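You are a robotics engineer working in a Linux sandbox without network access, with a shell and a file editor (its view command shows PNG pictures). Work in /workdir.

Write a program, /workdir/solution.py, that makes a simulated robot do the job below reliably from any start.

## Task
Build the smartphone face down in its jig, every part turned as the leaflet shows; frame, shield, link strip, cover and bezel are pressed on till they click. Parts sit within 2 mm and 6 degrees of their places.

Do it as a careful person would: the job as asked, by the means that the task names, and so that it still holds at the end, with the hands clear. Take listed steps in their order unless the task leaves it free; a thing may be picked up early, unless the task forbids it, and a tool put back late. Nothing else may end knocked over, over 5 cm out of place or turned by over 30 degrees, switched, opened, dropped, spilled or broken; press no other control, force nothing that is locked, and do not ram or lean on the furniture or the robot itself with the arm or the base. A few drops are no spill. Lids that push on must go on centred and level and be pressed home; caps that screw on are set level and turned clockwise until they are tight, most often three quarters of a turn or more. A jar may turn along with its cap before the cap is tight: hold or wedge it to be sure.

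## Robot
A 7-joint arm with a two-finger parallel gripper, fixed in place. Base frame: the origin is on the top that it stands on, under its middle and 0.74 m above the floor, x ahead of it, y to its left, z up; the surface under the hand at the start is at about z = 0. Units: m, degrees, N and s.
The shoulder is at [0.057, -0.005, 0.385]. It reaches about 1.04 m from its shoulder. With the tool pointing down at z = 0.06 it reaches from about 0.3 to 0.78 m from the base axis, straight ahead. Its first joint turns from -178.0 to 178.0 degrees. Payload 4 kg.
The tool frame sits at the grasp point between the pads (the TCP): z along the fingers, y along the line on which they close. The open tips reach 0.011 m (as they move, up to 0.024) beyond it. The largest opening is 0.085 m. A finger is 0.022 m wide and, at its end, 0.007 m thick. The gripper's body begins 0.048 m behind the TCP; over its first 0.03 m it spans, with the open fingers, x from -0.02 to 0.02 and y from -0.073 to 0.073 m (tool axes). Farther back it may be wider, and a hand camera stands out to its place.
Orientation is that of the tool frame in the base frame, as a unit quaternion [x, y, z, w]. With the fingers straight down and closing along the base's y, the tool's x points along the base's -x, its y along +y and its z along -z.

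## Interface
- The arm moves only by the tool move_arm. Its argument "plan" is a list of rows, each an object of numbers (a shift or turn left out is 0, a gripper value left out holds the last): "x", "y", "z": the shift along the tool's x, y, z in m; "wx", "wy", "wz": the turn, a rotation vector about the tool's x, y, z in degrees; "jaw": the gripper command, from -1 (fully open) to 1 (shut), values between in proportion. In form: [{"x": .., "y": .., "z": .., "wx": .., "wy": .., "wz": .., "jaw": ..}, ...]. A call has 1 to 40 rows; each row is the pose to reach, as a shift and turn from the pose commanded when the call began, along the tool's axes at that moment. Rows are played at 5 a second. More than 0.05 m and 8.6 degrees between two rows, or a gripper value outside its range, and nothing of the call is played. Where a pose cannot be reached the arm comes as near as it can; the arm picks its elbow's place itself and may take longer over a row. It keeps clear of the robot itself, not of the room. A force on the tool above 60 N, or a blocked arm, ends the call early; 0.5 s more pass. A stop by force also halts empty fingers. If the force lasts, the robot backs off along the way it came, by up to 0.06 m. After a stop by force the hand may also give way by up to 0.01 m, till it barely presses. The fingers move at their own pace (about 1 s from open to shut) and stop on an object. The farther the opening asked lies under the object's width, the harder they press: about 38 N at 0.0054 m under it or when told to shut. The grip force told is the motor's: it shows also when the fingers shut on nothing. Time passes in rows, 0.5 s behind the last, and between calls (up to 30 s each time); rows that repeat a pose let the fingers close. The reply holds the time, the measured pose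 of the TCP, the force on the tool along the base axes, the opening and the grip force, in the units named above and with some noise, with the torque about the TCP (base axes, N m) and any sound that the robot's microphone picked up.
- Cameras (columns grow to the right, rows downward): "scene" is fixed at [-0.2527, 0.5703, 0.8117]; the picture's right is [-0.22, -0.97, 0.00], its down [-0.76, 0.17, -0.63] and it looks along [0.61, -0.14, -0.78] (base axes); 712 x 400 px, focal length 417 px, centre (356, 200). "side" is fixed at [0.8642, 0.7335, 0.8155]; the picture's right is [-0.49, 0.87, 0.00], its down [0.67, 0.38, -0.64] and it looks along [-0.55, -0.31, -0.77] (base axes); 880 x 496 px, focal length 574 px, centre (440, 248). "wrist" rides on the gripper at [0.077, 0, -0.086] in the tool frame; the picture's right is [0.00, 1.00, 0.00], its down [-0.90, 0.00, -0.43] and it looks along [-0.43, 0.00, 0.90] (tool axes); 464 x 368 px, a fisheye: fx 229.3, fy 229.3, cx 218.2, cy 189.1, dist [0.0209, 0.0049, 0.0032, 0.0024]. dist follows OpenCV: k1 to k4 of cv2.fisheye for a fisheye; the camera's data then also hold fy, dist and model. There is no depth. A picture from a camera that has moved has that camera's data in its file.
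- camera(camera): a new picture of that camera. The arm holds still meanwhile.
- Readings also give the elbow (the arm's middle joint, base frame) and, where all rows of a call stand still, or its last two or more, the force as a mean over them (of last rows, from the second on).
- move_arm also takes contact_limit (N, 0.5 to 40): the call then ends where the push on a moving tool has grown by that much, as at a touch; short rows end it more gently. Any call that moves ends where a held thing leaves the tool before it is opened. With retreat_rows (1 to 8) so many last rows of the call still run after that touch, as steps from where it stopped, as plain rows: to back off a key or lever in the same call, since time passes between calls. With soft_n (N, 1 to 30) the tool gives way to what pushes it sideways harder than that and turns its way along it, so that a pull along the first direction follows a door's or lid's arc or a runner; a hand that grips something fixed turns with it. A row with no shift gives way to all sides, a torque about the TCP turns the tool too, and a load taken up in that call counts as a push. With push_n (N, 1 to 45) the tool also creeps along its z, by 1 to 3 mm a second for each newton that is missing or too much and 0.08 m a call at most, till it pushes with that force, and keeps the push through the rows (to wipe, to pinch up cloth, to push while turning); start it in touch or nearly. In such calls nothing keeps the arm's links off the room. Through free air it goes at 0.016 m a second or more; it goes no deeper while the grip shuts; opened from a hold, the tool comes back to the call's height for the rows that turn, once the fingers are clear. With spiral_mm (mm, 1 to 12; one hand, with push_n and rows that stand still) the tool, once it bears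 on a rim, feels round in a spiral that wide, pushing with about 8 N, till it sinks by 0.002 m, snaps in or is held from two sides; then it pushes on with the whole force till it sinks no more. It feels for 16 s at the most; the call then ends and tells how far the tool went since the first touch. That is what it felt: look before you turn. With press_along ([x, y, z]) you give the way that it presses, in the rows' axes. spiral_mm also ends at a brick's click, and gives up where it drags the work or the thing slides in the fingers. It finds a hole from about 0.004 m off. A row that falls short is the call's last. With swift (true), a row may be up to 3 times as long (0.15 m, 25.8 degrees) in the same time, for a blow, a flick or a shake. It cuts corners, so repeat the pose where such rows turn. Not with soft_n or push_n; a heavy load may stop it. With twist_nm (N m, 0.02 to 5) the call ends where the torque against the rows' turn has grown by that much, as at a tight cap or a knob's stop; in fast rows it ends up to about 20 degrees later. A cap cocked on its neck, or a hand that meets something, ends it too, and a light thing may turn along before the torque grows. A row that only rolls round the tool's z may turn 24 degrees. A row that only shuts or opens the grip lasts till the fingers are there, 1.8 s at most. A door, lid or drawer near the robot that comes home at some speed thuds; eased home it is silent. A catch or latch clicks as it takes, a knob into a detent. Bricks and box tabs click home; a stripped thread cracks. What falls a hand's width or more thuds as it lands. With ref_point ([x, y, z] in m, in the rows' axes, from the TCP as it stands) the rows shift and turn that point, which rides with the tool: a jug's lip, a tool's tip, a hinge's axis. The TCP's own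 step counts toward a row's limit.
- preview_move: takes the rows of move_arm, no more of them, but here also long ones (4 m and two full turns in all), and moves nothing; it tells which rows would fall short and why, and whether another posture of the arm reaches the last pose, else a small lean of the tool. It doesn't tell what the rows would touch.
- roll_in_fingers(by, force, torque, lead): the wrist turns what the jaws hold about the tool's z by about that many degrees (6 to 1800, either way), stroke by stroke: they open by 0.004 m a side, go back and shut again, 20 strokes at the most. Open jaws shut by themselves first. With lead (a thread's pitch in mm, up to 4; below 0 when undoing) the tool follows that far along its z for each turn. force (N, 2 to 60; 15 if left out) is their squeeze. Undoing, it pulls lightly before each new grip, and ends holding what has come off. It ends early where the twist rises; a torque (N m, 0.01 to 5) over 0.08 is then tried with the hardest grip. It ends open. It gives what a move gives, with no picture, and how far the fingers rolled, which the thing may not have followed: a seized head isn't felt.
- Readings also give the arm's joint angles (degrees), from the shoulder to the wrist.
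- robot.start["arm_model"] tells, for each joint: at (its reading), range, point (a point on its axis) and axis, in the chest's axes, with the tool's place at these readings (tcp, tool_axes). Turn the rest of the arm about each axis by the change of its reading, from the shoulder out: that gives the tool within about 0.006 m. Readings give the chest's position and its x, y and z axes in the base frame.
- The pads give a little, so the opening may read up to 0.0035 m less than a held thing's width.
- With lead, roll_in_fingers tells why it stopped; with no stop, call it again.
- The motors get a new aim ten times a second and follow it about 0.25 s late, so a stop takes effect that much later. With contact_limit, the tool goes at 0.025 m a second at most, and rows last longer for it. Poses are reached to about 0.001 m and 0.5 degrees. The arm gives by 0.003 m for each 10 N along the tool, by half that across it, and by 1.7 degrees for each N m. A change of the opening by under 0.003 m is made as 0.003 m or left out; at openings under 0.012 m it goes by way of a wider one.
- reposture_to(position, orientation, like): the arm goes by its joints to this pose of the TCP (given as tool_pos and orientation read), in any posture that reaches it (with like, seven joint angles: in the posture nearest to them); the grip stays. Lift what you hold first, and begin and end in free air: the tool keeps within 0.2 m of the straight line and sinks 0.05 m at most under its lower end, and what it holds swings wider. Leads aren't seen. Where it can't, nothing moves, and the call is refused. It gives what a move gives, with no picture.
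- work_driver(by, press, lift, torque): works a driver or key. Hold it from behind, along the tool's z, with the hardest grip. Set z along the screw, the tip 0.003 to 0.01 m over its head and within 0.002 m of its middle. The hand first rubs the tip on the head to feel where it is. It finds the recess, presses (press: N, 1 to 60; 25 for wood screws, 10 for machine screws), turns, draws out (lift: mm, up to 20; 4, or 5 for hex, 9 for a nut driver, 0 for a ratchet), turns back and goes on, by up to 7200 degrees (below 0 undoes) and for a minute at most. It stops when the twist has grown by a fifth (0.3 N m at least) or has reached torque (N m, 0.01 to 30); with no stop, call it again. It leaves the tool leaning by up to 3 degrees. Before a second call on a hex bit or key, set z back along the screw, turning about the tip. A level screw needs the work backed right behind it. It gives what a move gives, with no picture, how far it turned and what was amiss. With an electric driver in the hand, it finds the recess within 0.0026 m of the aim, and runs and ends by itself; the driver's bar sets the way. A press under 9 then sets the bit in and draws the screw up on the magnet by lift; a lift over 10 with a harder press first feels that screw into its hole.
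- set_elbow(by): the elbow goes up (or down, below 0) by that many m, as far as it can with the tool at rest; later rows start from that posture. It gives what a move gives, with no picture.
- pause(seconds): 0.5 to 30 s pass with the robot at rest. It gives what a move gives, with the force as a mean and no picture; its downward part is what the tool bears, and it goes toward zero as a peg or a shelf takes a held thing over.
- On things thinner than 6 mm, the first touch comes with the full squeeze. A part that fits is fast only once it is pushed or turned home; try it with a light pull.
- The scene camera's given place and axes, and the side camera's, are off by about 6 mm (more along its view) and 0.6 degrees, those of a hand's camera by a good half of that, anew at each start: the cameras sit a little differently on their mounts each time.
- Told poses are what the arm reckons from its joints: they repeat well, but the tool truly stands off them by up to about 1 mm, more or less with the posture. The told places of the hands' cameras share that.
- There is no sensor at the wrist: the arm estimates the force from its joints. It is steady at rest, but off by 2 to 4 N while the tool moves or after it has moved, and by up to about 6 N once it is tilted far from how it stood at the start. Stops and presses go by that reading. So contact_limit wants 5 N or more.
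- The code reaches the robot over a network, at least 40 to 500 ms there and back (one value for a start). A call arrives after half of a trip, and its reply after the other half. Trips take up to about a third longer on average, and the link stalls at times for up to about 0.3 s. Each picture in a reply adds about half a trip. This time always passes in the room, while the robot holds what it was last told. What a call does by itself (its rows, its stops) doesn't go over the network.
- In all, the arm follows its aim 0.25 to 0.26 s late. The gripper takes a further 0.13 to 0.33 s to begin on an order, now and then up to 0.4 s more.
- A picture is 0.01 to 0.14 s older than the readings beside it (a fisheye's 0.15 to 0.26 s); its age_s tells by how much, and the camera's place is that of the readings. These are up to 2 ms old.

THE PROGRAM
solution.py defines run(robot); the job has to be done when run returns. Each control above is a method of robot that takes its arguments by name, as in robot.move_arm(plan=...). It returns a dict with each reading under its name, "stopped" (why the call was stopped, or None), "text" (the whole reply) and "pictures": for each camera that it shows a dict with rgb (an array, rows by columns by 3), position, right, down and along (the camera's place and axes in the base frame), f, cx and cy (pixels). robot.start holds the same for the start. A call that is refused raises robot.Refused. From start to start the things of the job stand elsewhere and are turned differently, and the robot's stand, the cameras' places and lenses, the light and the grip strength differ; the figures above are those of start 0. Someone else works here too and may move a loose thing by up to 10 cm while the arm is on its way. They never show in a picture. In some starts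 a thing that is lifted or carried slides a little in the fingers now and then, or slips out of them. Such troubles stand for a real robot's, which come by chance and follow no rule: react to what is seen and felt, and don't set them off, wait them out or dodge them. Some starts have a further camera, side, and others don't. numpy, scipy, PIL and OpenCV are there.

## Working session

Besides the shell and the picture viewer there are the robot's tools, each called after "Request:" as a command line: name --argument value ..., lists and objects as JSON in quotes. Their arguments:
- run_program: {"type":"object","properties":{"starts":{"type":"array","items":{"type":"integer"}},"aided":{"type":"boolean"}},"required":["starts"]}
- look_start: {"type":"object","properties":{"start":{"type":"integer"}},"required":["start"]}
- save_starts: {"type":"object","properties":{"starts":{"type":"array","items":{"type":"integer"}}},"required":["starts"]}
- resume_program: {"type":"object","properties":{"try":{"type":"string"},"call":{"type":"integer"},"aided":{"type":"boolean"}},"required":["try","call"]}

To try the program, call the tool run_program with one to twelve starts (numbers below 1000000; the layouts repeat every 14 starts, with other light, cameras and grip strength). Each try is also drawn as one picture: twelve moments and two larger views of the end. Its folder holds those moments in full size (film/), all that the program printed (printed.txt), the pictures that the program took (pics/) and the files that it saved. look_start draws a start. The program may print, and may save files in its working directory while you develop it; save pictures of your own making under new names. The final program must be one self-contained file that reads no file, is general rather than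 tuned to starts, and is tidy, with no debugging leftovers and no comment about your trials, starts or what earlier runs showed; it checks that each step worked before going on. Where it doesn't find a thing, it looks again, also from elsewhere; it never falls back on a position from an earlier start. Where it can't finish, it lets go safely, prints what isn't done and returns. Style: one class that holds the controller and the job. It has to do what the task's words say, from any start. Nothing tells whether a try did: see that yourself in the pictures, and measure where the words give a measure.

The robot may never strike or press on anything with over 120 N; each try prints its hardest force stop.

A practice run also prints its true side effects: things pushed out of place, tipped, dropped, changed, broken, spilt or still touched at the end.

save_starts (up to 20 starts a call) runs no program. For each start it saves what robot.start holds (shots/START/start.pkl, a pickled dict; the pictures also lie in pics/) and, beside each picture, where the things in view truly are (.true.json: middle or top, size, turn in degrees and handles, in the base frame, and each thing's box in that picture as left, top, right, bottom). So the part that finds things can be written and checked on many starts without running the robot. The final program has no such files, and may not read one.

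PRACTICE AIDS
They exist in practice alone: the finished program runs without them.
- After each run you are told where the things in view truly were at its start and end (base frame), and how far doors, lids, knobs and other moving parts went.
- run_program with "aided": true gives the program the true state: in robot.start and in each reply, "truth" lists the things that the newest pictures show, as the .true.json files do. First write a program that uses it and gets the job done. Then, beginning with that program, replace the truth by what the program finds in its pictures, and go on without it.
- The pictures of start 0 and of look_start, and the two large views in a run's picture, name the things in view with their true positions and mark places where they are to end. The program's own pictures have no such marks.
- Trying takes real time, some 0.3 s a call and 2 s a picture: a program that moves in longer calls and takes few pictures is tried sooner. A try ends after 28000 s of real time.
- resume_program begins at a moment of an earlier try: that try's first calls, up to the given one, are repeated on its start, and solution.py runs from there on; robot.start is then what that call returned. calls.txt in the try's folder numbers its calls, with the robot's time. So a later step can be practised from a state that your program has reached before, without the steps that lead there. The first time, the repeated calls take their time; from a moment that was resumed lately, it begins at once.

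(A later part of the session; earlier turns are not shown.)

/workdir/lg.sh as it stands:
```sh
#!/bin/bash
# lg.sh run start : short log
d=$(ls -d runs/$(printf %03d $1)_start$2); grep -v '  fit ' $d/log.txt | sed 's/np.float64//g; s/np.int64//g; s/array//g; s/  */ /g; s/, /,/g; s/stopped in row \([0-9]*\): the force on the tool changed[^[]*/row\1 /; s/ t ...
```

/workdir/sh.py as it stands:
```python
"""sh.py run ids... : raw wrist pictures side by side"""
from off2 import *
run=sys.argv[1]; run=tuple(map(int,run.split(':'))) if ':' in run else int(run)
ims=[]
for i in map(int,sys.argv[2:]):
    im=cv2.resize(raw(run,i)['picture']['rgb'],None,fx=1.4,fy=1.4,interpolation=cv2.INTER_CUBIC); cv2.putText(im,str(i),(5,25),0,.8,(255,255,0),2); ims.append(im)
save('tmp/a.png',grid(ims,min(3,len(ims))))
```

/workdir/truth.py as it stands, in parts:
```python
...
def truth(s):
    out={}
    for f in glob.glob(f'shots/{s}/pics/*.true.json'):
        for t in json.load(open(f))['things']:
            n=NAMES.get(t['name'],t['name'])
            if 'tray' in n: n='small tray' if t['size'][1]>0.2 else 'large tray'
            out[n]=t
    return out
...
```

```bash
cd /workdir; for s in 0 5 6 8 9 12; do echo "== $s"; grep -E 'PLAN|closed|slipped|shifted|   grip' runs/033_start$s/log.txt | sed -E 's/ t[0-9.]*\]/]/; s/PLAN ([a-z ]*) \[.*hold \[([^]]*)\] \[([^]]*)\] cost ([0-9.]*) width ([0-9.]*) bite ([-0-9.]*)/P \1 (\3) b\6/; s/closed \[[^]]*\] \[[^]]*\] ([0-9.]*) ([0-9.]*).*/w\1 F\2/; s/   grip \[([^]]*)\] \[([^]]*)\] ([0-9.]*) .*/g(\1|\2)\3/; s/, /,/g' | awk '/ P /{printf "\n%s", $0; next}{$1=""; printf " %s", $0}' | cut -c1-260; echo; done
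```

```text
== 0

[66] P display (-90.0,0.0,0.0) b0.0007  w0.0597 F10.4  TROUBLE the display slipped out of the fingers
[83] P display (90.0,0.0,0.0) b0.0007  w0.06 F14.2  TROUBLE the display slipped out of the fingers
[98] P display (90.0,10.0,0.0) b0.0006  w0.06 F14.3  g(0.47,0.27,-0.26|0.0,0.1,-0.3)0.68  g(0.05,-0.02,-0.11|-0.0,0.1,-0.1)0.64
[137] P frame (90.0,0.0,0.0) b0.0012  w0.06 F14.2  g(0.34,0.12,-0.75|0.0,-0.3,1.0)0.67  g(0.29,-0.28,-0.29|-0.0,-0.2,-0.1)0.69
[191] P motor (90.0,0.0,0.0) b0.0012  w0.0128 F13.3  g(0.28,0.28,-0.0|-0.0,-0.0,-0.3)0.09
[812] P motor (0.0,-10.0,0.0) b0.0006  w0.0148 F13.1  g(0.57,-0.5,-0.03|0.0,-1.4,0.0)0.05  g(1.02,-0.06,-0.05|0.2,-2.1,-0.0)0.06

== 5

[92] P display (90.0,-40.0,0.0) b0.0020  w0.06 F13.1  g(-0.12,0.83,0.12|0.6,-0.1,0.5)0.65  TROUBLE the display slipped out of the fingers
[121] P frame (-90.0,20.0,0.0) b0.0012  w0.06 F10.4  g(-0.1,1.68,-0.4|-0.1,0.1,-1.6)0.72  g(0.07,0.11,-0.2|-0.0,0.0,0.6)0.71
[175] P motor (-90.0,0.0,0.0) b0.0012  w0.0127 F11.7  g(0.03,0.03,0.0|0.3,0.0,-0.9)0.18  g(-0.05,-0.09,0.01|0.3,0.0,-1.9)0.2
[221] P charging board (0.0,0.0,0.0) b0.0012  w0.0151 F16.0  g(0.26,0.77,-0.02|0.0,0.9,-0.0)0.24  g(0.26,-0.03,-0.01|-0.1,0.6,0.0)0.23
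[271] P loudspeaker (0.0,0.0,0.0) b0.0012  w0.0151 F16.0  g(0.2,0.73,-0.07|-0.1,0.2,0.0)0.76  g(0.25,0.22,-0.06|0.0,-1.5,0.0)0.73
[309] P silver camera (0.0,0.0,0.0) b0.0012  w0.0149 F13.2  g(-0.04,0.84,-0.02|0.2,0.7,0.0)0.69  g(-0.3,0.1,-0.01|0.1,0.4,0.0)0.66
[350] P gold camera (0.0,0.0,0.0) b0.0012  w0.0144 F13.4  g(-0.13,0.73,-0.05|0.2,0.7,-0.0)0.51  g(-0.24,0.29,-0.04|-0.0,-0.5,0.0)0.58
[390] P earpiece (0.0,0.0,0.0) b0.0012  w0.0144 F13.2  g(-0.65,0.83,-0.01|0.2,0.3,0.0)0.42  g(0.57,0.43,0.0|0.1,0.3,0.0)0.34  TROUBLE the earpiece slipped out of the fingers
[585] P battery (90.0,0.0,0.0) b0.0012  w0.0528 F19.6  g(-0.43,2.92,0.12|-0.8,0.1,6.4)0.49  g(0.65,0.23,0.15|-0.1,-0.1,1.0)0.54  TROUBLE the battery slipped out of the fingers
[692] P main board (90.0,0.0,0.0) b0.0012  w0.0523 F10.4  g(-0.21,-1.56,-0.35|0.1,0.0,0.9)0.5  g(-0.16,0.07,-0.32|0.1,-0.0,0.1)0.54
[765] P shield (-90.0,0.0,0.0) b0.0012  w0.0185 F12.9  g(-0.34,1.0,-0.11|0.4,0.0,0.2)0.6  g(0.29,-0.23,-0.06|0.3,0.0,0.3)0.47
[798] P shield (0.0,0.0,0.0) b0.0014  w0.0197 F13.2  g(0.08,0.99,-0.06|-0.2,-0.2,0.0)0.88  g(-0.17,0.11,-0.01|-0.2,-0.2,-0.0)0.96
[854] P link strip (90.0,0.0,0.0) b0.0019  w0.0101 F20.8  g(0.18,0.43,0.03|-0.1,-0.0,-0.2)0.32  g(-0.07,-0.24,0.03|0.1,-0.0,0.4)0.36
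[921] P main board (90.0,0.0,0.0) b0.0012  w0.0523 F13.2  g(0.21,-0.72,0.06|0.2,-0.1,0.0)0.58  g(-0.23,-0.28,-0.02|0.0,-0.0,0.9)0.47

== 6

[60] P display (90.0,0.0,0.0) b0.0030  w0.06 F9.1  g(-0.32,2.14,0.01|0.0,0.2,0.7)0.64  g(-0.39,0.02,-0.03|-0.0,0.2,0.1)0.62
[99] P frame (90.0,0.0,0.0) b0.0012  w0.06 F7.1  g(-0.44,1.35,-0.58|0.0,0.0,0.6)0.74  g(-0.17,0.09,0.1|0.0,-0.0,-0.1)0.72
[176] P motor (90.0,0.0,0.0) b0.0012  w0.0128 F9.5  g(-0.3,-0.26,0.01|-0.2,0.0,-0.3)0.09  g(-0.46,-0.07,-0.0|-0.1,-0.0,-0.3)0.08
[205] P motor (90.0,0.0,0.0) b0.0012  w0.0128 F7.4  g(-0.66,0.0,0.01|-0.1,0.0,0.2)0.08  g(-0.65,0.54,-0.0|-0.1,0.0,0.1)0.11
[234] P motor (90.0,0.0,0.0) b0.0012  w0.0128 F10.1  g(-0.55,0.02,0.01|-0.2,-0.0,0.2)0.09  g(-0.33,0.35,0.01|-0.1,-0.0,0.2)0.13
[264] P motor (90.0,0.0,0.0) b0.0012  w0.0128 F8.7  g(-0.44,-0.22,0.57|-0.2,0.0,6.1)0.08  g(-0.28,0.77,-0.71|-0.2,0.0,6.5)0.09
[294] P motor (90.0,0.0,0.0) b0.0012  w0.0128 F8.0  g(-0.29,-0.31,0.59|-0.3,0.0,6.1)0.08  g(-0.57,0.38,-0.0|-0.1,0.0,6.3)0.09
[323] P motor (90.0,0.0,0.0) b0.0012  w0.0128 F7.8  TROUBLE the motor slipped out of the fingers
[352] P motor (180.0,20.0,0.0) b0.0012  w0.0152 F9.8  g(-0.29,0.7,0.02|-0.1,-1.2,-0.0)0.52  g(0.02,0.15,0.03|-0.1,-0.9,-0.0)0.52
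[405] P charging board (180.0,0.0,0.0) b0.0012  w0.0152 F11.5  TROUBLE the charging board slipped out of the fingers
[435] P charging board (0.0,0.0,0.0) b0.0012  w0.0157 F12.3  g(-2.08,0.74,-0.04|0.1,2.2,-0.0)0.23  g(0.42,0.05,-0.03|0.2,-0.5,-0.0)0.22  TROUBLE the charging board has shifted in the fingers  g(-0.39,0.01,-0.04|0.0,0.8,-0.1)0.18
[469] P charging board (0.0,0.0,0.0) b0.0012  w0.0152 F10.3  g(-0.08,1.0,-0.02|0.1,1.6,-0.1)0.22  g(0.37,-0.12,-0.03|0.2,1.1,-0.0)0.21
[521] P loudspeaker (0.0,0.0,0.0) b0.0012  w0.0157 F11.6  g(-0.21,0.94,0.05|0.1,0.2,0.0)0.78  g(0.08,0.04,-0.01|0.1,-0.7,-0.0)0.7
[570] P silver camera (0.0,0.0,0.0) b0.0012  w0.0144 F8.8  g(-0.71,0.61,-0.0|0.1,0.4,-0.0)0.64  g(0.0,0.34,-0.01|0.1,0.3,0.0)0.74
[613] P gold camera (0.0,0.0,0.0) b0.0012  w0.0147 F8.6  g(0.04,0.78,-0.02|-0.1,0.8,0.0)0.48  g(0.02,0.46,-0.01|-0.0,-0.1,0.0)0.55
[669] P earpiece (180.0,0.0,0.0) b0.0012  w0.0144 F7.0  g(1.15,0.69,-0.05|0.1,-1.0,0.0)0.29  g(-0.25,0.16,-0.01|-0.1,1.6,-0.0)0.37
[719] P battery (-90.0,0.0,0.0) b0.0012  w0.0525 F8.4  g(-0.19,1.05,-0.16|0.0,0.1,-1.8)0.7  g(-0.07,0.55,-0.03|-0.2,0.2,1.4)0.68
[771] P main board (-90.0,0.0,0.0) b0.0012  w0.0525 F6.8  g(-0.37,-0.03,0.13|0.1,-0.2,-0.1)0.58  g(0.3,0.38,0.08|0.1,-0.1,-0.0)0.56
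[850] P shield (-90.0,10.0,0.0) b0.0012  w0.0184 F8.2  g(0.08,0.45,-0.08|-0.3,-0.0,0.3)0.86  g(0.17,0.46,-0.05|-0.2,0.1,0.2)0.66
[905] P link strip (90.0,0.0,0.0) b0.0019  w0.0099 F18.3  g(-0.45,0.01,0.04|0.0,0.0,-0.2)0.35  g(-0.02,0.17,0.03|-0.0,0.0,-0.0)0.34
[970] P main board (90.0,0.0,0.0) b0.0012  w0.0525 F6.1  g(-0.5,0.4,-0.07|-0.1,0.0,-0.3)0.56  g(-0.16,-0.35,-0.07|0.1,0.0,0.2)0.5
[1053] P cover (90.0,20.0,0.0) b0.0030  w0.06 F9.5  g(-0.36,-0.41,-0.14|-0.2,0.1,1.1)0.78  g(0.32,0.16,-0.14|-0.0,-0.1,0.2)0.71
[1118] P bezel (180.0,0.0,0.0) b0.0019  w0.0144 F8.5  g(0.39,0.84,0.02|0.0,-0.1,-0.0)0.75  g(-0.09,-0.45,-0.03|0.1,-0.4,-0.0)0.67

== 8

[60] P display (90.0,0.0,0.0) b0.0030  w0.0601 F11.2  g(-1.04,1.02,-0.14|0.0,0.2,-0.0)0.62  g(-0.18,0.1,0.05|0.0,0.1,0.1)0.62
[96] P frame (-90.0,0.0,0.0) b0.0012  w0.0601 F7.6  g(-1.04,0.01,-0.79|-0.1,0.5,-0.5)0.47  g(-0.15,-0.25,-0.41|0.0,0.3,0.3)0.44
[150] P motor (0.0,0.0,0.0) b0.0012  w0.0152 F10.0  g(-0.14,0.42,0.06|-0.2,1.4,0.1)0.72  g(0.04,0.13,0.06|-0.1,-0.3,0.0)0.73
[196] P charging board (0.0,0.0,0.0) b0.0012  w0.0156 F11.5  g(0.13,0.28,0.07|-0.1,2.0,-0.0)0.22  g(0.45,0.02,0.07|-0.0,0.6,-0.0)0.2
[243] P loudspeaker (0.0,0.0,0.0) b0.0012  w0.0152 F10.6  g(0.26,0.46,-0.07|-0.0,1.2,0.0)0.57  g(0.03,0.01,-0.04|-0.1,-1.2,0.0)0.63
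[285] P silver camera (0.0,0.0,0.0) b0.0012  w0.0144 F8.7  g(-0.64,0.33,-0.07|-0.1,1.3,-0.0)0.67  g(0.7,0.07,-0.05|0.0,-0.2,-0.0)0.8
[325] P gold camera (0.0,0.0,0.0) b0.0012  w0.0148 F9.7  g(0.35,0.06,-0.04|-0.3,-0.9,0.0)0.5  g(-0.1,0.09,-0.05|-0.1,0.4,-0.0)0.52
[365] P earpiece (0.0,0.0,0.0) b0.0012  w0.0144 F9.0  g(-0.09,-0.03,-0.03|-0.4,0.5,-0.0)0.54  g(0.53,0.15,-0.03|-0.2,-0.2,0.0)0.55
[403] P battery (0.0,10.0,0.0) b0.0012  w0.0556 F9.9  g(-1.89,0.25,-0.08|-0.4,1.5,0.1)0.65  g(0.5,-0.16,0.13|-0.2,-0.7,0.0)0.63
[525] P main board (0.0,0.0,0.0) b0.0012  w0.0264 F9.1  g(0.41,0.0,0.02|-0.3,-0.5,-0.0)0.43  g(-0.04,0.29,0.19|-0.1,1.2,0.0)0.43
[587] P shield (90.0,-10.0,0.0) b0.0013  w0.0185 F10.6  g(-0.93,-0.13,-0.09|0.1,0.1,1.2)0.95  g(-0.35,0.03,-0.0|0.0,0.0,-0.2)0.94
[2243] P link strip (90.0,0.0,0.0) b0.0019  w0.01 F20.4  g(-0.87,0.95,0.07|-0.3,0.0,-0.2)0.31  g(-0.16,0.67,0.07|0.0,0.0,0.2)0.3
[2309] P main board (-90.0,0.0,0.0) b0.0012  w0.0524 F6.2  g(-1.39,0.25,-0.2|-0.2,0.2,0.3)0.45  g(-0.1,0.24,-0.07|-0.1,0.1,0.6)0.46
[2610] P cover (-90.0,-10.0,0.0) b0.0030  w0.0601 F11.3  g(-1.02,-1.21,-0.24|0.4,0.3,-1.0)0.43  g(-0.29,0.11,-0.2|-0.2,0.1,0.5)0.62
[2681] P bezel (90.0,0.0,0.0) b0.0020  w0.0304 F9.9  g(-0.97,-0.38,-0.02|-0.0,0.1,0.4)0.72  g(-0.29,-0.03,-0.04|-0.0,0.0,0.3)0.61

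== 9

[74] P display (-90.0,-20.0,0.0) b0.0030  w0.06 F9.8  g(0.68,-0.84,-0.13|0.1,0.0,0.2)0.59  g(0.31,0.15,-0.11|-0.0,0.1,0.0)0.57
[120] P frame (-90.0,0.0,0.0) b0.0002  w0.06 F6.6  g(1.02,0.89,-0.47|0.0,-0.1,-0.6)0.54  g(-0.3,-0.38,-0.29|0.0,0.1,0.2)0.55
[184] P motor (180.0,0.0,0.0) b0.0012  w0.0156 F9.0  g(-0.13,0.21,0.05|-0.0,2.6,-0.0)0.24  g(0.26,0.1,0.03|0.0,-0.5,0.0)0.3
[234] P charging board (0.0,-20.0,0.0) b0.0012  w0.0153 F9.0  g(0.12,0.11,0.0|-0.3,0.4,-0.0)0.19  g(-0.03,-0.38,0.02|0.2,1.2,-0.1)0.19
[281] P loudspeaker (0.0,-10.0,0.0) b0.0012  w0.0153 F9.0  g(0.84,0.07,0.07|-0.0,-2.8,-0.0)0.7  g(-0.49,-0.22,0.01|0.1,-0.4,-0.0)0.55
[340] P silver camera (90.0,0.0,0.0) b0.0012  w0.0144 F7.3  g(0.76,-0.37,0.65|0.0,-0.0,8.8)0.15  g(0.73,-0.6,0.01|0.1,-0.0,1.4)0.15
[377] P silver camera (90.0,0.0,0.0) b0.0012  w0.0144 F6.3  g(0.71,0.31,0.73|0.1,-0.0,8.9)0.14  g(0.84,-0.55,0.02|0.1,-0.0,1.6)0.12
[414] P silver camera (90.0,0.0,0.0) b0.0012  w0.0147 F6.5  g(0.69,-0.1,-0.07|0.1,-0.0,10.4)0.1  g(0.91,-0.26,-0.01|0.1,-0.0,-1.4)0.13
[452] P silver camera (90.0,0.0,0.0) b0.0012  w0.0144 F8.2  g(0.89,0.79,-0.63|0.1,-0.0,9.0)0.1  g(0.62,-0.84,-0.03|-0.0,-0.0,-0.2)0.14
[489] P silver camera (90.0,0.0,0.0) b0.0012  w0.0144 F6.9  g(0.82,-0.84,0.52|0.1,-0.0,9.8)0.12  g(0.88,-0.52,-0.02|0.0,-0.0,-1.6)0.16
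[526] P silver camera (90.0,0.0,0.0) b0.0012  w0.0147 F8.5  g(0.72,0.65,0.08|0.2,-0.0,9.1)0.13  g(0.83,0.17,0.0|0.1,-0.0,0.5)0.19
[563] P silver camera (90.0,0.0,0.0) b0.0012  w0.0144 F9.0  g(0.88,0.31,-0.69|0.1,-0.0,10.8)0.09  g(0.81,-0.21,-0.02|0.1,-0.0,-0.9)0.1
[600] P silver camera (90.0,0.0,0.0) b0.0012  w0.0147 F7.3  g(0.78,0.35,0.07|0.1,-0.0,9.5)0.13  g(0.73,0.35,-0.0|0.0,-0.0,-1.1)0.11
[637] P silver camera (90.0,0.0,0.0) b0.0012  w0.0147 F6.6  g(0.85,-0.19,0.65|0.0,-0.0,9.6)0.12  g(0.7,-0.31,-0.02|0.1,-0.0,-0.8)0.12
[674] P silver camera (90.0,0.0,0.0) b0.0012  w0.0144 F8.3  g(0.76,0.91,0.1|-0.0,-0.0,8.7)0.16  g(0.17,0.39,-0.0|0.1,-0.0,0.4)0.19
[734] P gold camera (180.0,0.0,0.0) b0.0012  w0.0147 F8.4  g(0.56,0.45,-0.04|0.1,-0.9,0.0)0.49  g(0.04,-0.15,-0.04|-0.1,-0.3,-0.0)0.5
[814] P earpiece (180.0,0.0,0.0) b0.0012  w0.0147 F8.1  g(0.11,0.04,-0.04|0.6,-0.7,0.0)0.4  g(0.19,0.29,-0.01|0.3,-0.1,-0.0)0.43
[856] P battery (90.0,0.0,0.0) b0.0012  w0.0525 F7.2  g(0.86,0.41,0.08|0.2,-0.1,0.9)0.47  g(-0.14,-0.63,-0.13|-0.4,-0.0,-2.1)0.59
[903] P main board (90.0,-20.0,0.0) b0.0012  w0.0525 F6.0  g(1.24,0.6,0.12|-0.1,0.1,0.3)0.4  g(-0.39,-0.21,0.11|-0.2,0.0,0.3)0.43
[966] P shield (0.0,20.0,0.0) b0.0013  w0.0195 F6.9  g(-1.1,0.01,-0.08|0.1,-0.4,-0.0)0.81
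[997] P shield (0.0,0.0,0.0) b0.0005  w0.0192 F6.7  g(0.34,-0.07,-0.06|0.1,0.2,0.0)0.82  g(-0.07,0.04,-0.04|0.2,0.4,0.0)0.83
[1058] P link strip (90.0,0.0,0.0) b0.0019  w0.0099 F7.1  g(0.96,-0.33,0.05|0.2,-0.0,-0.0)0.42  g(-0.01,-0.13,0.04|-0.2,-0.0,-0.1)0.42
[1129] P main board (90.0,0.0,0.0) b0.0012  w0.0525 F6.8  g(0.8,0.21,0.03|0.1,-0.1,-2.1)0.51  g(0.42,-0.06,0.01|0.1,-0.1,0.4)0.48
[1171] P cover (90.0,0.0,0.0) b0.0030  w0.06 F9.0  g(0.94,0.67,-0.08|0.3,-0.2,0.4)0.75  g(0.17,0.19,-0.03|-0.2,-0.0,0.1)0.78
[1244] P bezel (90.0,0.0,0.0) b0.0020  w0.0303 F9.4  g(0.96,0.67,0.02|-0.0,-0.0,-0.1)0.59  g(0.28,-0.32,0.05|-0.0,-0.0,0.1)0.55

== 12

[59] P display (-90.0,0.0,0.0) b0.0030  w0.0598 F12.1  g(0.61,0.1,-0.03|0.0,-0.0,0.3)0.67  g(0.29,0.26,-0.14|0.1,0.1,-0.1)0.69
[98] P frame (-90.0,-20.0,0.0) b0.0012  w0.0598 F8.7  g(0.44,-0.87,-0.32|0.1,-0.2,-0.3)0.55  g(0.31,-0.16,-0.33|0.0,-0.1,-0.2)0.54
[166] P motor (0.0,0.0,0.0) b0.0012  w0.0156 F12.3  g(0.2,-0.2,0.01|0.2,0.9,-0.0)0.7  g(0.04,0.28,0.03|0.1,0.1,0.0)0.74
[212] P charging board (0.0,0.0,0.0) b0.0012  w0.0156 F11.9  g(0.44,-0.12,-0.0|0.0,1.0,0.0)0.18  g(0.63,-0.24,0.05|0.0,-3.7,0.1)0.2
[262] P loudspeaker (0.0,0.0,0.0) b0.0012  w0.0153 F12.2  g(-0.24,0.01,-0.05|-0.0,1.1,-0.0)0.65  g(0.05,0.23,-0.02|-0.3,-0.5,0.0)0.69
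[303] P silver camera (0.0,0.0,0.0) b0.0012  w0.015 F9.1  g(-0.25,0.0,-0.07|0.1,0.6,0.0)0.59  g(0.39,-0.17,-0.05|0.1,-0.7,0.0)0.59
[344] P gold camera (0.0,0.0,0.0) b0.0012  w0.0143 F9.9  g(-0.09,-0.07,-0.02|-0.1,1.2,0.0)0.54  g(-0.22,-0.06,-0.02|-0.1,-0.0,0.0)0.51
[385] P earpiece (0.0,0.0,0.0) b0.0012  w0.015 F8.9  g(-0.24,-0.03,-0.04|0.3,0.1,-0.0)0.45  g(0.2,-0.05,-0.05|0.1,0.3,0.0)0.44
[426] P battery (-90.0,0.0,0.0) b0.0012  w0.0524 F10.0  g(0.49,0.28,-0.08|0.1,-0.0,-0.9)0.7  g(0.22,0.31,-0.04|-0.1,0.1,0.5)0.7
[521] P main board (-90.0,0.0,0.0) b0.0012  w0.0524 F9.9  g(0.58,0.15,-0.02|0.1,-0.1,0.4)0.57  g(0.37,-0.14,0.01|0.0,-0.1,-0.4)0.62
[574] P shield (0.0,0.0,0.0) b0.0014  w0.0197 F9.5  g(-0.17,0.02,-0.09|0.0,0.2,-0.0)0.86  g(0.22,-0.09,-0.08|0.1,0.2,-0.0)0.85
[634] P link strip (90.0,0.0,0.0) b0.0019  w0.0099 F23.3  g(0.29,0.01,0.02|0.9,-0.0,0.4)0.44  g(0.26,0.63,0.05|-0.2,-0.0,0.2)0.43
[701] P main board (90.0,0.0,0.0) b0.0012  w0.0524 F9.1  g(0.54,-0.19,-0.03|-0.1,0.0,-0.3)0.53  g(0.24,0.33,0.05|-0.3,0.0,0.7)0.42
[755] P cover (92.3,29.9,4.6) b0.0020  w0.0605 F10.2  g(0.97,-0.92,-0.25|-0.5,-0.3,1.4)0.68  g(0.11,-0.14,-0.16|-0.4,-0.2,0.4)0.71
[806] P bezel (90.0,0.0,0.0) b0.0020  w0.0303 F11.9  g(0.78,0.14,0.01|-0.2,-0.0,-1.1)0.63  g(-0.28,-0.25,-0.1|-0.0,0.0,-0.5)0.61
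```

```bash
cd /workdir; ls runs | tr '\n' ' '; echo; grep -l -E 'slipped|left the tool' runs/*/log.txt runs/*/trace.txt 2>/dev/null | tr '\n' ' '; echo; grep -h -E 'left the tool' runs/*/trace.txt | cut -c1-420 | head -8; awk '$1>=399 && $1<=409' runs/033_start5/trace.txt | cut -c1-200;  awk '$1>=598 && $1<=609' runs/033_start5/trace.txt | cut -c1-200; awk '$1>=98 && $1<=108' runs/033_start5/trace.txt | cut -c1-200
```

```text
002_start13 003_start0 005_start0 006_start0 007_start0 008_start0 008_start10 008_start11 008_start13 008_start2 008_start5 008_start7 008_start9 009_start0 010_start0 011_start0 012_start7 013_start12 013_start26 014_start11 014_start12 014_start6 015_start11 015_start12 015_start6 015_start9 016_start6 017_start6 018_start6 019_start6 020_start6 021_start6 022_start12 022_start20 022_start23 022_start26 022_start6 022_start9 023_start20 023_start23 023_start6 023_start9 025_start34 025_start37 025_start48 025_start51 025_start62 025_start65 025_start76 025_start90 026_start9 027_start9 028_start9 029_start0 029_start12 029_start14 029_start26 029_start34 029_start4 029_start48 030_start0 030_start12 030_start14 030_start26 030_start4 031_start34 032_start34 033_start0 033_start12 033_start5 033_start6 033_start8 033_start9 
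runs/009_start0/log.txt runs/012_start7/log.txt runs/013_start12/log.txt runs/013_start26/log.txt runs/027_start9/log.txt runs/029_start0/log.txt runs/029_start12/log.txt runs/033_start0/log.txt runs/033_start5/log.txt runs/033_start6/log.txt runs/009_start0/trace.txt runs/012_start7/trace.txt runs/013_start12/trace.txt runs/013_start26/trace.txt runs/027_start9/trace.txt runs/029_start0/trace.txt runs/029_start12/trace.txt runs/033_start5/trace.txt 
65 136.6 move_arm 1 {} [196.9, 516.9, 28.5] [-7.2, -1.0, -8.4] w 0.0 14.6 F [-0.43, -0.87, 1.78] q [74.6, 63.4, -3.0, 76.4, 6.2, 48.7, 92.2] stopped in row 1: the held thing left the tool; the commanded pose is now the measured one ['stopped in row 1: the held thing left the tool; the commanded pose is now the measured one']
79 182.6 move_arm 7 {} [583.4, 226.5, 35.7] [-171.9, 0.0, -0.1] w 0.0562 0.5 F [-0.6, 0.7, 1.0] q [23.4, 61.3, 0.3, 78.9, -0.5, 39.8, -14.7] stopped in row 5: the held thing left the tool; the commanded pose is now the measured one ['stopped in row 5: the held thing left the tool; the commanded pose is now the measured one']
92 202.9 move_arm 8 {} [585.1, 224.1, 45.2] [-171.3, 0.1, 0.5] w 0.0144 32.7 F [-4.0, 1.3, 10.2] q [23.6, 60.4, 0.6, 78.9, -0.1, 40.7, -14.5] stopped in row 5: the held thing left the tool; the commanded pose is now the measured one ['stopped in row 5: the held thing left the tool; the commanded pose is now the measured one']
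147 268.0 move_arm 7 {} [621.5, 308.0, 37.4] [89.9, -0.4, 0.2] w 0.0585 0.1 F [-0.9, -0.9, 0.3] q [29.1, 68.4, 1.7, 59.2, -2.6, 52.3, -116.9] stopped in row 5: the held thing left the tool; the commanded pose is now the measured one ['stopped in row 5: the held thing left the tool; the commanded pose is now the measured one']
186 321.5 move_arm 1 {} [620.5, 308.8, 38.4] [90.8, -0.1, -0.7] w 0.0 31.8 F [-2.25, 0.18, 6.07] q [30.2, 67.8, 3.1, 60.6, -3.3, 51.0, -116.2] stopped in row 1: the held thing left the tool; the commanded pose is now the measured one ['stopped in row 1: the held thing left the tool; the commanded pose is now the measured one']
187 322.6 move_arm 6 {} [620.4, 309.1, 43.2] [90.8, -0.1, -0.7] w 0.0 31.8 F [-1.2, 0.1, 1.3] q [30.2, 67.4, 3.1, 60.7, -3.4, 51.3, -116.1] stopped in row 3: the held thing left the tool; the commanded pose is now the measured one ['stopped in row 3: the held thing left the tool; the commanded pose is now the measured one']
347 570.1 move_arm 7 {} [133.7, 355.6, 42.5] [88.5, -0.1, -0.2] w 0.0037 0.1 F [-2.9, 0.5, -0.6] q [80.6, 48.6, 3.2, 122.9, -14.8, 8.7, -155.3] stopped in row 6: the held thing left the tool; the commanded pose is now the measured one ['stopped in row 6: the held thing left the tool; the commanded pose is now the measured one']
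133 285.7 move_arm 7 {} [630.6, 307.7, 35.0] [87.8, 0.0, 0.2] w 0.0557 0.1 F [1.1, 2.1, -0.5] q [29.1, 69.8, 2.2, 56.5, -2.6, 53.8, -119.0] stopped in row 4: the held thing left the tool; the commanded pose is now the measured one ['stopped in row 4: the held thing left the tool; the commanded pose is now the measured one']
399 589.4 move_arm 3 {} [525.5, 29.9, 45.6] [138.1, 0.0, 0.1] w 0.0144 13.3 F [-1.2, -0.2, -1.9] q [3.4, 52.6, -0.2, 102.5, 0.4, 25.0, -45.9] None []
400 590.6 move_arm 3 {} [525.0, 29.5, 75.0] [138.1, 0.0, 0.0] w 0.0144 12.7 F [0.0, 0.3, -2.5] q [3.4, 48.9, -0.2, 102.8, 0.3, 28.3, -45.8] None []
401 592.7 reposture_to 0 {} [535.3, -179.4, 74.7] [135.1, 0.0, -0.3] w 0.0144 13.7 F [-1.0, 2.3, 0.2] q [-21.3, 51.9, -0.6, 93.9, 0.4, 34.1, -24.4] None []
402 593.8 pause 0 {'seconds': 0.5} [535.3, -178.7, 75.1] [135.1, 0.0, -0.3] w 0.0144 13.4 F [-0.83, 2.36, 0.2] q [-21.2, 51.9, -0.5, 94.0, 0.4, 34.1, -24.4] None []
404 595.9 move_arm 5 {} [535.6, -177.2, 57.1] [135.1, 0.0, -0.3] w 0.0144 13.5 F [-1.29, 0.73, 0.4] q [-21.0, 53.9, -0.4, 94.0, 0.3, 32.1, -24.5] None []
405 597.1 pause 0 {'seconds': 0.5} [535.8, -177.2, 57.3] [135.1, 0.0, -0.3] w 0.0144 12.9 F [-1.44, 0.82, 0.44] q [-21.0, 53.9, -0.4, 93.9, 0.3, 32.1, -24.5] None []
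407 599.7 move_arm 2 {} [535.8, -177.6, 72.6] [135.1, -0.6, 0.1] w 0.0103 0.1 F [-0.3, -0.1, -2.4] q [-21.0, 52.4, -0.4, 93.1, 0.3, 35.1, -24.4] None []
408 601.7 move_arm 1 {} [535.8, -177.6, 72.5] [135.1, -0.7, 0.2] w 0.0852 0.1 F [-0.53, -0.23, -2.62] q [-21.0, 52.5, -0.4, 93.1, 0.3, 35.1, -24.4] None []
409 602.9 reposture_to 0 {} [530.3, -125.7, 58.8] [140.1, 0.2, 0.2] w 0.0852 0.1 F [-0.2, -1.2, -0.4] q [-15.3, 52.2, -0.4, 98.5, 1.1, 29.2, -25.9] None []
598 1120.4 reposture_to 0 {} [571.1, -122.4, 69.8] [-135.0, -0.0, 0.1] w 0.0528 19.8 F [-1.3, 0.5, 0.8] q [-13.5, 53.9, 0.0, 89.9, 0.1, 36.2, 58.5] None []
599 1121.6 pause 0 {'seconds': 0.5} [571.2, -122.2, 69.9] [-135.0, -0.0, 0.1] w 0.0528 20.1 F [-1.21, 0.28, 0.51] q [-13.5, 53.8, 0.0, 90.0, 0.2, 36.2, 58.5] None []
601 1123.5 move_arm 5 {} [570.8, -121.7, 52.7] [-134.2, 6.0, -0.1] w 0.0528 19.6 F [0.0, -0.13, 0.12] q [-20.1, 55.1, -5.6, 93.2, -1.6, 29.2, 64.1] None []
602 1124.7 pause 0 {'seconds': 0.5} [570.9, -121.8, 52.7] [-134.2, 6.4, 0.1] w 0.0528 19.9 F [-0.93, 1.08, -0.1] q [-20.6, 55.0, -6.0, 93.6, -1.7, 28.5, 64.5] None []
604 1126.2 move_arm 3 {} [571.0, -121.6, 51.0] [-133.8, 7.3, 0.0] w 0.0528 20.1 F [-1.84, -0.68, -0.24] q [-21.8, 55.3, -7.1, 93.8, -1.8, 27.9, 65.7] None []
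605 1127.6 move_arm 4 {} [570.6, -121.6, 51.0] [-133.8, 7.5, -0.0] w 0.0528 20.5 F [0.07, 0.19, -0.72] q [-22.0, 55.3, -7.2, 94.0, -1.8, 27.7, 65.8] None []
606 1129.1 move_arm 4 {} [570.6, -121.6, 50.6] [-133.8, 7.4, 0.4] w 0.0523 18.5 F [-0.89, 1.31, 2.44] q [-21.6, 55.1, -6.9, 94.4, -1.8, 27.0, 65.4] None []
607 1131.6 move_arm 3 {} [571.2, -123.7, 67.1] [-134.1, 7.0, -0.0] w 0.0468 0.1 F [-0.9, -0.8, -2.4] q [-21.6, 53.5, -6.8, 93.7, -1.7, 29.9, 65.0] stopped in row 3: the held thing left the tool; the c
608 1132.8 move_arm 1 {} [571.2, -123.6, 67.2] [-134.1, 7.1, -0.1] w 0.0847 0.0 F [-0.9, -0.67, -3.03] q [-21.7, 53.5, -6.9, 93.6, -1.7, 30.0, 65.1] None []
609 1134.0 reposture_to 0 {} [517.1, -123.6, 59.3] [-129.9, -0.0, 0.1] w 0.0847 0.0 F [0.4, -0.2, 0.4] q [-16.3, 51.3, -1.6, 101.2, 2.7, 27.4, 63.0] None []
98 195.6 move_arm 7 {'contact_limit': 7} [833.3, -294.2, 33.9] [-62.1, -39.7, 0.2] w 0.0684 0.0 F [0.21, 1.48, 0.21] q [-9.7, 83.9, 1.5, 36.2, 45.4, 43.0, 98.0] None []
99 196.8 move_arm 1 {} [833.7, -294.4, 34.8] [-62.1, -39.8, 0.2] w 0.06 13.1 F [-0.25, 1.24, 0.62] q [-9.7, 83.8, 1.5, 36.1, 45.4, 43.0, 98.0] None []
100 198.1 move_arm 3 {} [832.9, -293.8, 41.1] [-62.1, -39.8, 0.1] w 0.06 13.0 F [-1.0, 0.0, -1.7] q [-9.7, 83.0, 1.4, 37.0, 45.3, 43.0, 98.1] None []
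101 199.3 move_arm 3 {} [832.9, -293.7, 70.4] [-62.0, -39.8, 0.2] w 0.06 13.2 F [-1.0, 0.4, -2.0] q [-9.8, 79.8, 0.9, 38.9, 45.0, 44.1, 99.3] None []
102 201.8 reposture_to 0 {} [700.3, -217.7, 77.8] [-99.7, -32.1, 0.6] w 0.06 13.2 F [0.0, 0.0, -1.6] q [-4.6, 72.8, 0.7, 49.8, 35.1, 64.5, 67.8] None []
103 204.4 reposture_to 0 {} [557.1, -135.9, 70.1] [-134.8, -39.6, -0.1] w 0.06 13.1 F [0.7, -0.6, -2.7] q [0.4, 72.0, 0.5, 59.0, 26.6, 80.5, 33.1] None []
104 205.5 pause 0 {'seconds': 0.5} [556.9, -135.8, 69.7] [-134.8, -39.6, -0.3] w 0.06 12.4 F [0.5, -0.93, -2.44] q [0.4, 72.0, 0.5, 59.1, 26.6, 80.4, 33.0] None []
106 208.3 move_arm 2 {} [557.1, -135.3, 70.2] [-135.5, -39.2, -0.0] w 0.0557 0.2 F [0.2, 0.1, -4.6] q [0.2, 71.7, 0.5, 59.4, 26.2, 80.1, 32.7] None []
107 209.7 move_arm 1 {} [557.4, -135.0, 70.2] [-135.5, -39.2, -0.0] w 0.0852 0.0 F [-0.62, 0.11, -4.27] q [0.3, 71.7, 0.5, 59.3, 26.2, 80.2, 32.8] None []
108 213.3 reposture_to 0 {} [516.6, -101.1, 66.6] [-159.9, -0.0, 0.1] w 0.0852 0.0 F [-1.3, 0.9, -1.7] q [-12.7, 50.0, -0.1, 102.5, 0.4, 27.4, 32.5] None []
```

```bash
cd /workdir; W=190 ./lg.sh 33 5 | sed -n '/===== cover/,$p' | head -24; W=190 ./lg.sh 33 12 | sed -n '/===== cover/,/===== bezel/p' | head -24; python3 - <<'E'
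from truth import *
for s in range(14):
    T=truth(s); c=T['cover']; t=T['large tray']; j=T['jig']
    p=np.array(c['centre'][:2])-(.057,-.005); az=np.degrees(np.arctan2(p[1],p[0]))
    a=np.radians(j['yaw']); 
    ta=np.radians(t['yaw']); R=np.array([[np.cos(ta),-np.sin(ta)],[np.sin(ta),np.cos(ta)]])
    loc=(np.array(c['centre'][:2])-t['centre'][:2])@R
    print(s,'r %.3f'%np.linalg.norm(p),'cover yaw',c['yaw'],'tilt',c['tilt'],'z',c['centre'][2],'az %.0f'%az,'long axis from radial %.0f'%((c['yaw']+90-az+90)%180-90),'tray yaw',t['yaw'],'loc',np.round(loc*1e3), 'size',c['size'])
E
```

```text
[1107] ===== cover
[1121] RATING cover 0.82 [828.71,-294.75,3.31] [169.1,0.0,0.0]
[1121] awkward None None
[1122] SLIDE cover [18.1 14.6 0. ] 15 [825.88,-292.19,38.6] [139.2,30.0,0.0]
[1126] ! move_arm row17 ["stopped in row 17: the force on the tool changed by as much as was asked; the commanded pose now lies on the row's line,as far along as the tool got"]
[1127] slid [0.57,0.52,-1.05] [0.2,0.2,-0.1] [-3.6 -1.6 4.9]
[1136] RATING cover 0.77 [841.39,-286.79,3.34] [173.6,0.0,0.0]
[1136] awkward None None
[1137] SLIDE cover [ 1.6 -9.2 0. ] 15 [837.92,-285.38,38.61] [158.7,30.0,0.0]
[1141] ! move_arm row18 ["stopped in row 18: the force on the tool changed by as much as was asked; the commanded pose now lies on the row's line,as far along as the tool got"]
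[1142] slid [0.04,-0.49,-1.48] [0.0,-0.2,0.0] [-0.8 1.2 4.2]
[1151] RATING cover 0.85 [841.92,-292.55,3.18] [175.7,-0.0,0.0]
[1151] awkward None None
[1152] SLIDE cover [ 1.5 -9.2 0. ] 15 [838.38,-291.23,38.59] [160.8,30.0,0.0]
[1156] ! move_arm row15 ["stopped in row 15: the force on the tool changed by as much as was asked; the commanded pose now lies on the row's line,as far along as the tool got"]
[1157] slid [0.85,0.5,-1.47] [-0.1,0.3,0.1] [-1.5 -0.6 4. ]
[1166] RATING cover 0.87 [840.08,-298.3,3.03] [177.5,-0.0,0.0]
[1166] awkward None None
[1167] SLIDE cover [7.2 5.9 0. ] 15 [836.87,-296.17,38.59] [147.6,30.0,-0.0]
[1171] ! move_arm row19 ["stopped in row 19: the force on the tool changed by as much as was asked; the commanded pose now lies on the row's line,as far along as the tool got"]
[1172] slid [0.61,0.85,-1.38] [-0.0,0.1,0.1] [-2.8 -1.2 4.6]
[1181] RATING cover 0.85 [843.0,-295.26,2.94] [179.5,0.0,0.0]
[1181] awkward None None
[1181] TROUBLE the fingers find no room at the cover
[732] ===== cover
[740] RATING cover 0.88 [812.89,299.54,3.14] [177.3,0.0,0.0]
[740] awkward None None
[741] SLIDE cover [-7.3 5.8 0. ] -30 [809.95,297.21,38.79] [-137.6,30.0,0.0]
[745] ! move_arm row21 ["stopped in row 21: the force on the tool changed by as much as was asked; the commanded pose now lies on the row's line,as far along as the tool got"]
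[746] slid [0.39,-0.28,-1.27] [0.1,0.3,0.0] [-1.8 -0.3 4.9]
[755] RATING cover 0.91 [809.24,304.0,2.69] [174.0,0.0,0.0]
[755] PLAN cover [809.08,304.42,4.26] [174.1,0.0,-0.0] hold [1.45,24.3,24.64] [92.3,29.9,4.6] cost 5.5511 width 0.0600 bite 0.0020
[760] last look [-0.61,-0.03,-0.0] [0.0,-0.0,0.0] 0.9055265668506456
[762] at grip [0.15,0.35,-0.12] [-0.1,0.0,-0.0]
[763] closed [0.1,0.24,-0.05] [-0.1,-0.1,0.1] 0.0605 10.2 [-0.52 0.09 1.33]
[768] grip [0.97,-0.92,-0.25] [-0.5,-0.3,1.4] 0.68 1
[771] grip [0.11,-0.14,-0.16] [-0.4,-0.2,0.4] 0.71 1
[772] above rim 7.4 drop 0.0 [-0.13,-0.19,9.31] [0.1,0.2,-0.1]
[774] down [0.03,-0.68,1.8] [-0.1,0.1,0.2] [-2.5 -0.19 5.73]
[784] RATING cover 0.9 [489.67,304.57,26.08] [179.9,0.0,0.0]
[784] MISFIT cover [-0.11,0.22,1.13] [-0.5,-0.4,0.7] rise 2.1
[788] ! move_arm row35 ['heard: snap',"stopped in row 35: the force on the tool changed by as much as was asked; the commanded pose now lies on the row's line,as far along as the tool got"]
[788] pressed cover [-0.05,0.82,0.14] [-0.0,0.2,0.0] [-2.8 0.7 4.1]
[797] RATING cover 0.88 [489.02,304.72,24.8] [180.0,-0.0,0.0]
[797] MISFIT cover [0.6,-0.14,0.33] [-0.3,-0.6,0.5] rise 1.24
[797] ===== bezelTraceback (most recent call last):
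  File "<stdin>", line 3, in <module>
KeyError: 'jig'
```

```bash
cd /workdir; python3 - <<'E'
from truth import *
for s in range(14):
    T=truth(s)
    for k in range(3):
        try:
            for n,t in truth(s+14*k).items(): T.setdefault(n,t)
        except: pass
    if 'cover' not in T or 'large tray' not in T: print(s,'?'); continue
    c=T['cover']; t=T['large tray']
    p=np.array(c['centre'][:2])-(.057,-.005); az=np.degrees(np.arctan2(p[1],p[0]))
    ta=np.radians(t['yaw']); R=np.array([[np.cos(ta),-np.sin(ta)],[np.sin(ta),np.cos(ta)]])
    loc=(np.array(c['centre'][:2])-t['centre'][:2])@R
    print(s,'r %.3f'%np.linalg.norm(p),'cover yaw',c['yaw'],'tilt',c['tilt'],'z',c['centre'][2],'az %.0f'%az,'long axis from radial %.0f'%((c['yaw']+90-az+90)%180-90),'tray yaw',t['yaw'],'tray long axis from radial %.0f'%((t['yaw']-az+90)%180-90),'loc',np.round(loc*1e3))
E
python3 sh.py 33:5 $(ls runs/033_start5/v11[0-8]*.pkl | sed -E 's/.*v0*([0-9]+).pkl/\1/' | sed -n '3p;4p;11p;12p' | tr '\n' ' ')
```

```text
0 r 0.709 cover yaw -176.0 tilt 0 z 0.009 az 30 long axis from radial 64 tray yaw -176.0 tray long axis from radial -26 loc [-92.   0.]
1 ?
2 ?
3 ?
4 ?
5 ?
6 r 0.751 cover yaw -178.0 tilt 0 z 0.009 az 27 long axis from radial 65 tray yaw -178.0 tray long axis from radial -25 loc [-92.  -1.]
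7 ?
8 r 0.731 cover yaw 140.0 tilt 0 z 0.009 az -15 long axis from radial 65 tray yaw 140.0 tray long axis from radial -25 loc [-92.   0.]
9 r 0.697 cover yaw 140.0 tilt 0 z 0.009 az -24 long axis from radial 74 tray yaw 140.0 tray long axis from radial -16 loc [-92.  -0.]
10 ?
11 r 0.759 cover yaw 148.0 tilt 0 z 0.009 az -17 long axis from radial 75 tray yaw 148.0 tray long axis from radial -15 loc [-92.  -1.]
12 ?
13 ?
```

View /workdir/tmp/a.png

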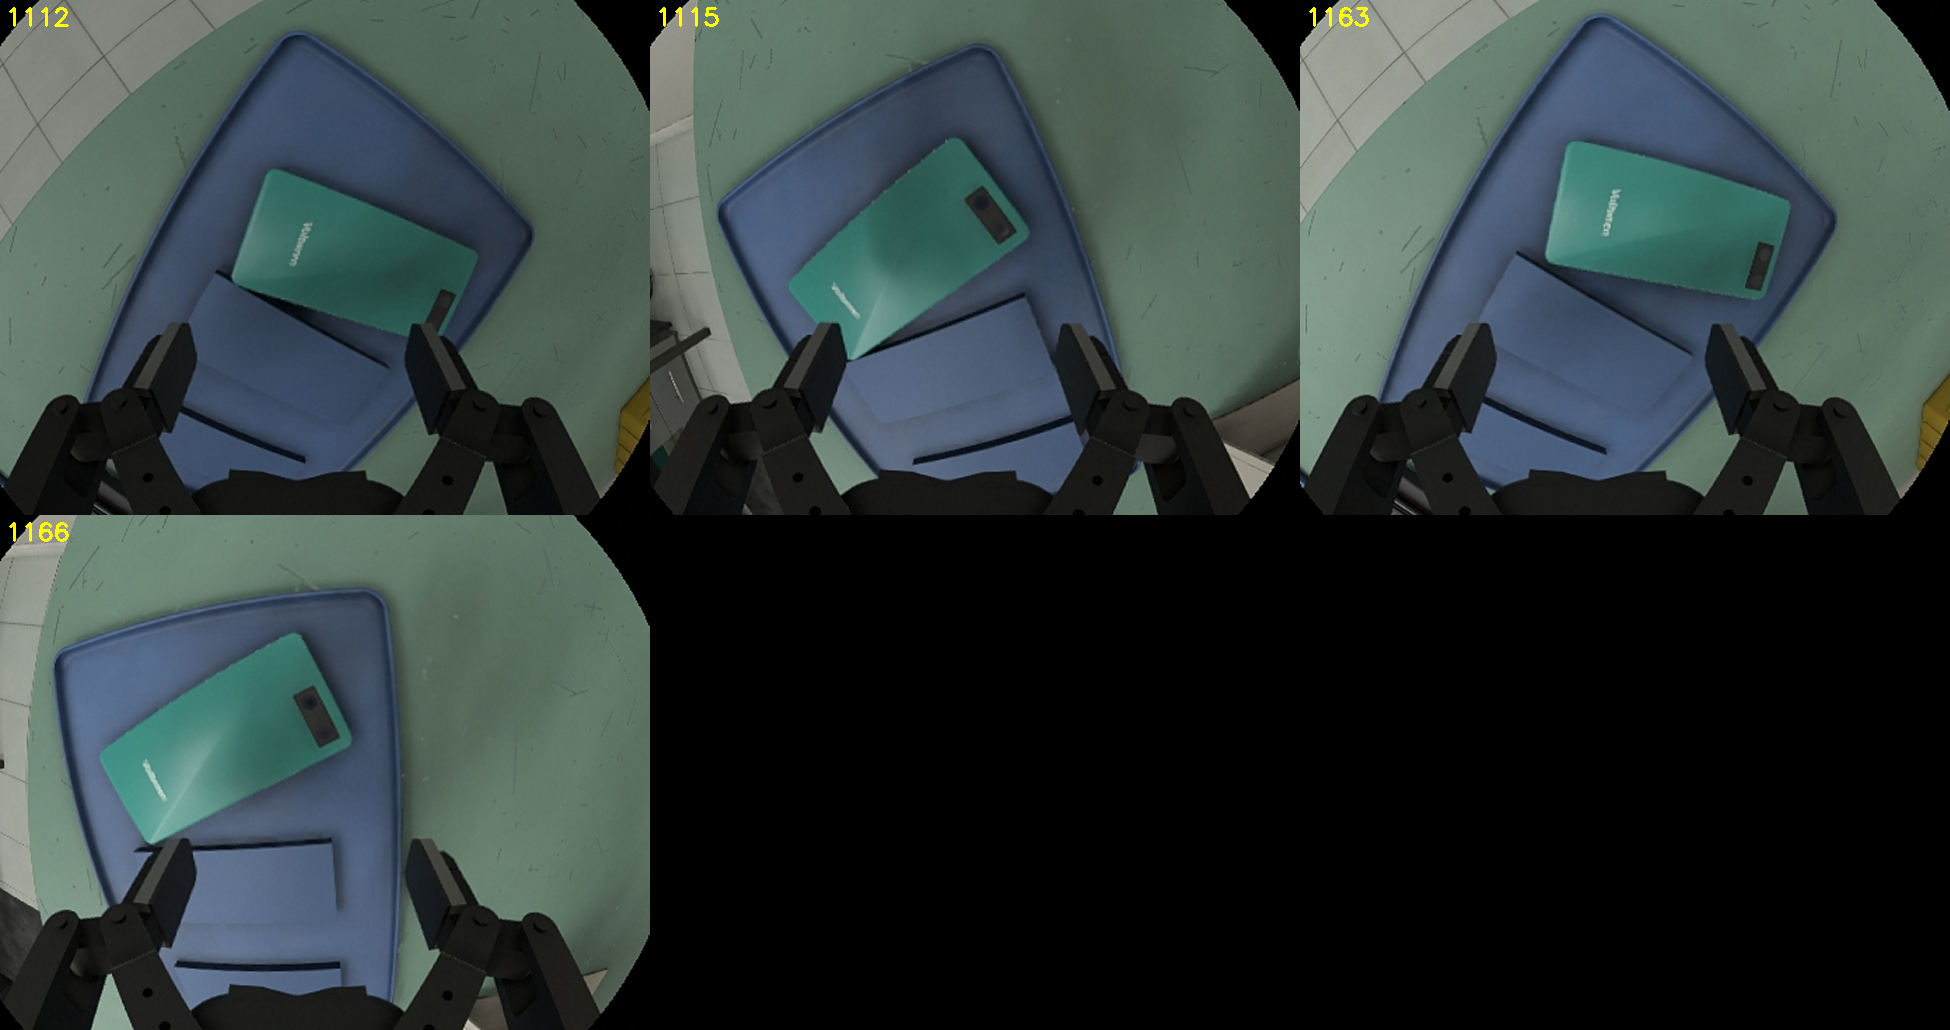

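```bash
cd /workdir; python3 - <<'E'
from truth import *
import os
have=sorted(int(d) for d in os.listdir('shots'))
for s in range(14):
    T={}
    for k in have:
        if k%14==s:
            for n,t in truth(k).items(): T.setdefault(n,t)
    def f(n): return f"{n} ({T[n]['centre'][0]:.3f},{T[n]['centre'][1]:.3f}) y{T[n]['yaw']:.0f}" if n in T else f'{n} ?'
    line=' | '.join(f(n) for n in('jig','large tray','cover'))
    if 'cover' in T:
        c=T['cover']; p=np.array(c['centre'][:2])-(.057,-.005); az=np.degrees(np.arctan2(p[1],p[0]))
        line+=' r %.3f'%np.linalg.norm(p)+' axis %.0f'%((c['yaw']+90-az+90)%180-90)
    print(s,line)
E
```

```text
0 jig (0.340,0.355) y180 | large tray (0.576,0.348) y-176 | cover (0.668,0.354) y-176 r 0.709 axis 64
1 jig (0.440,0.305) y180 | large tray ? | cover (0.779,0.384) y-177 r 0.820 axis 65
2 jig (0.562,-0.131) y135 | large tray ? | cover (0.856,-0.340) y149 r 0.866 axis 82
3 jig (0.491,-0.131) y135 | large tray ? | cover (0.775,-0.335) y148 r 0.790 axis 83
4 jig (0.562,-0.131) y135 | large tray ? | cover (0.809,-0.419) y134 r 0.858 axis 73
5 jig (0.562,-0.131) y135 | large tray ? | cover (0.853,-0.300) y156 r 0.849 axis 86
6 jig (0.390,0.305) y180 | large tray (0.634,0.332) y-178 | cover (0.726,0.336) y-178 r 0.751 axis 65
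7 jig (0.390,0.305) y180 | large tray ? | cover (0.762,0.343) y-172 r 0.786 axis 72
8 jig (0.491,0.011) y135 | large tray (0.692,-0.138) y140 | cover (0.762,-0.197) y140 r 0.731 axis 65
9 jig (0.421,-0.060) y135 | large tray (0.625,-0.224) y140 | cover (0.696,-0.283) y140 r 0.697 axis 74
10 jig (0.491,-0.060) y135 | large tray ? | cover (0.787,-0.246) y143 r 0.769 axis 71
11 jig (0.491,-0.060) y135 | large tray (0.704,-0.181) y148 | cover (0.782,-0.229) y148 r 0.759 axis 75
12 jig (0.490,0.305) y180 | large tray ? | cover (0.814,0.299) y177 r 0.816 axis 65
13 jig (0.440,0.305) y180 | large tray ? | cover (0.799,0.321) y-174 r 0.810 axis 72
```

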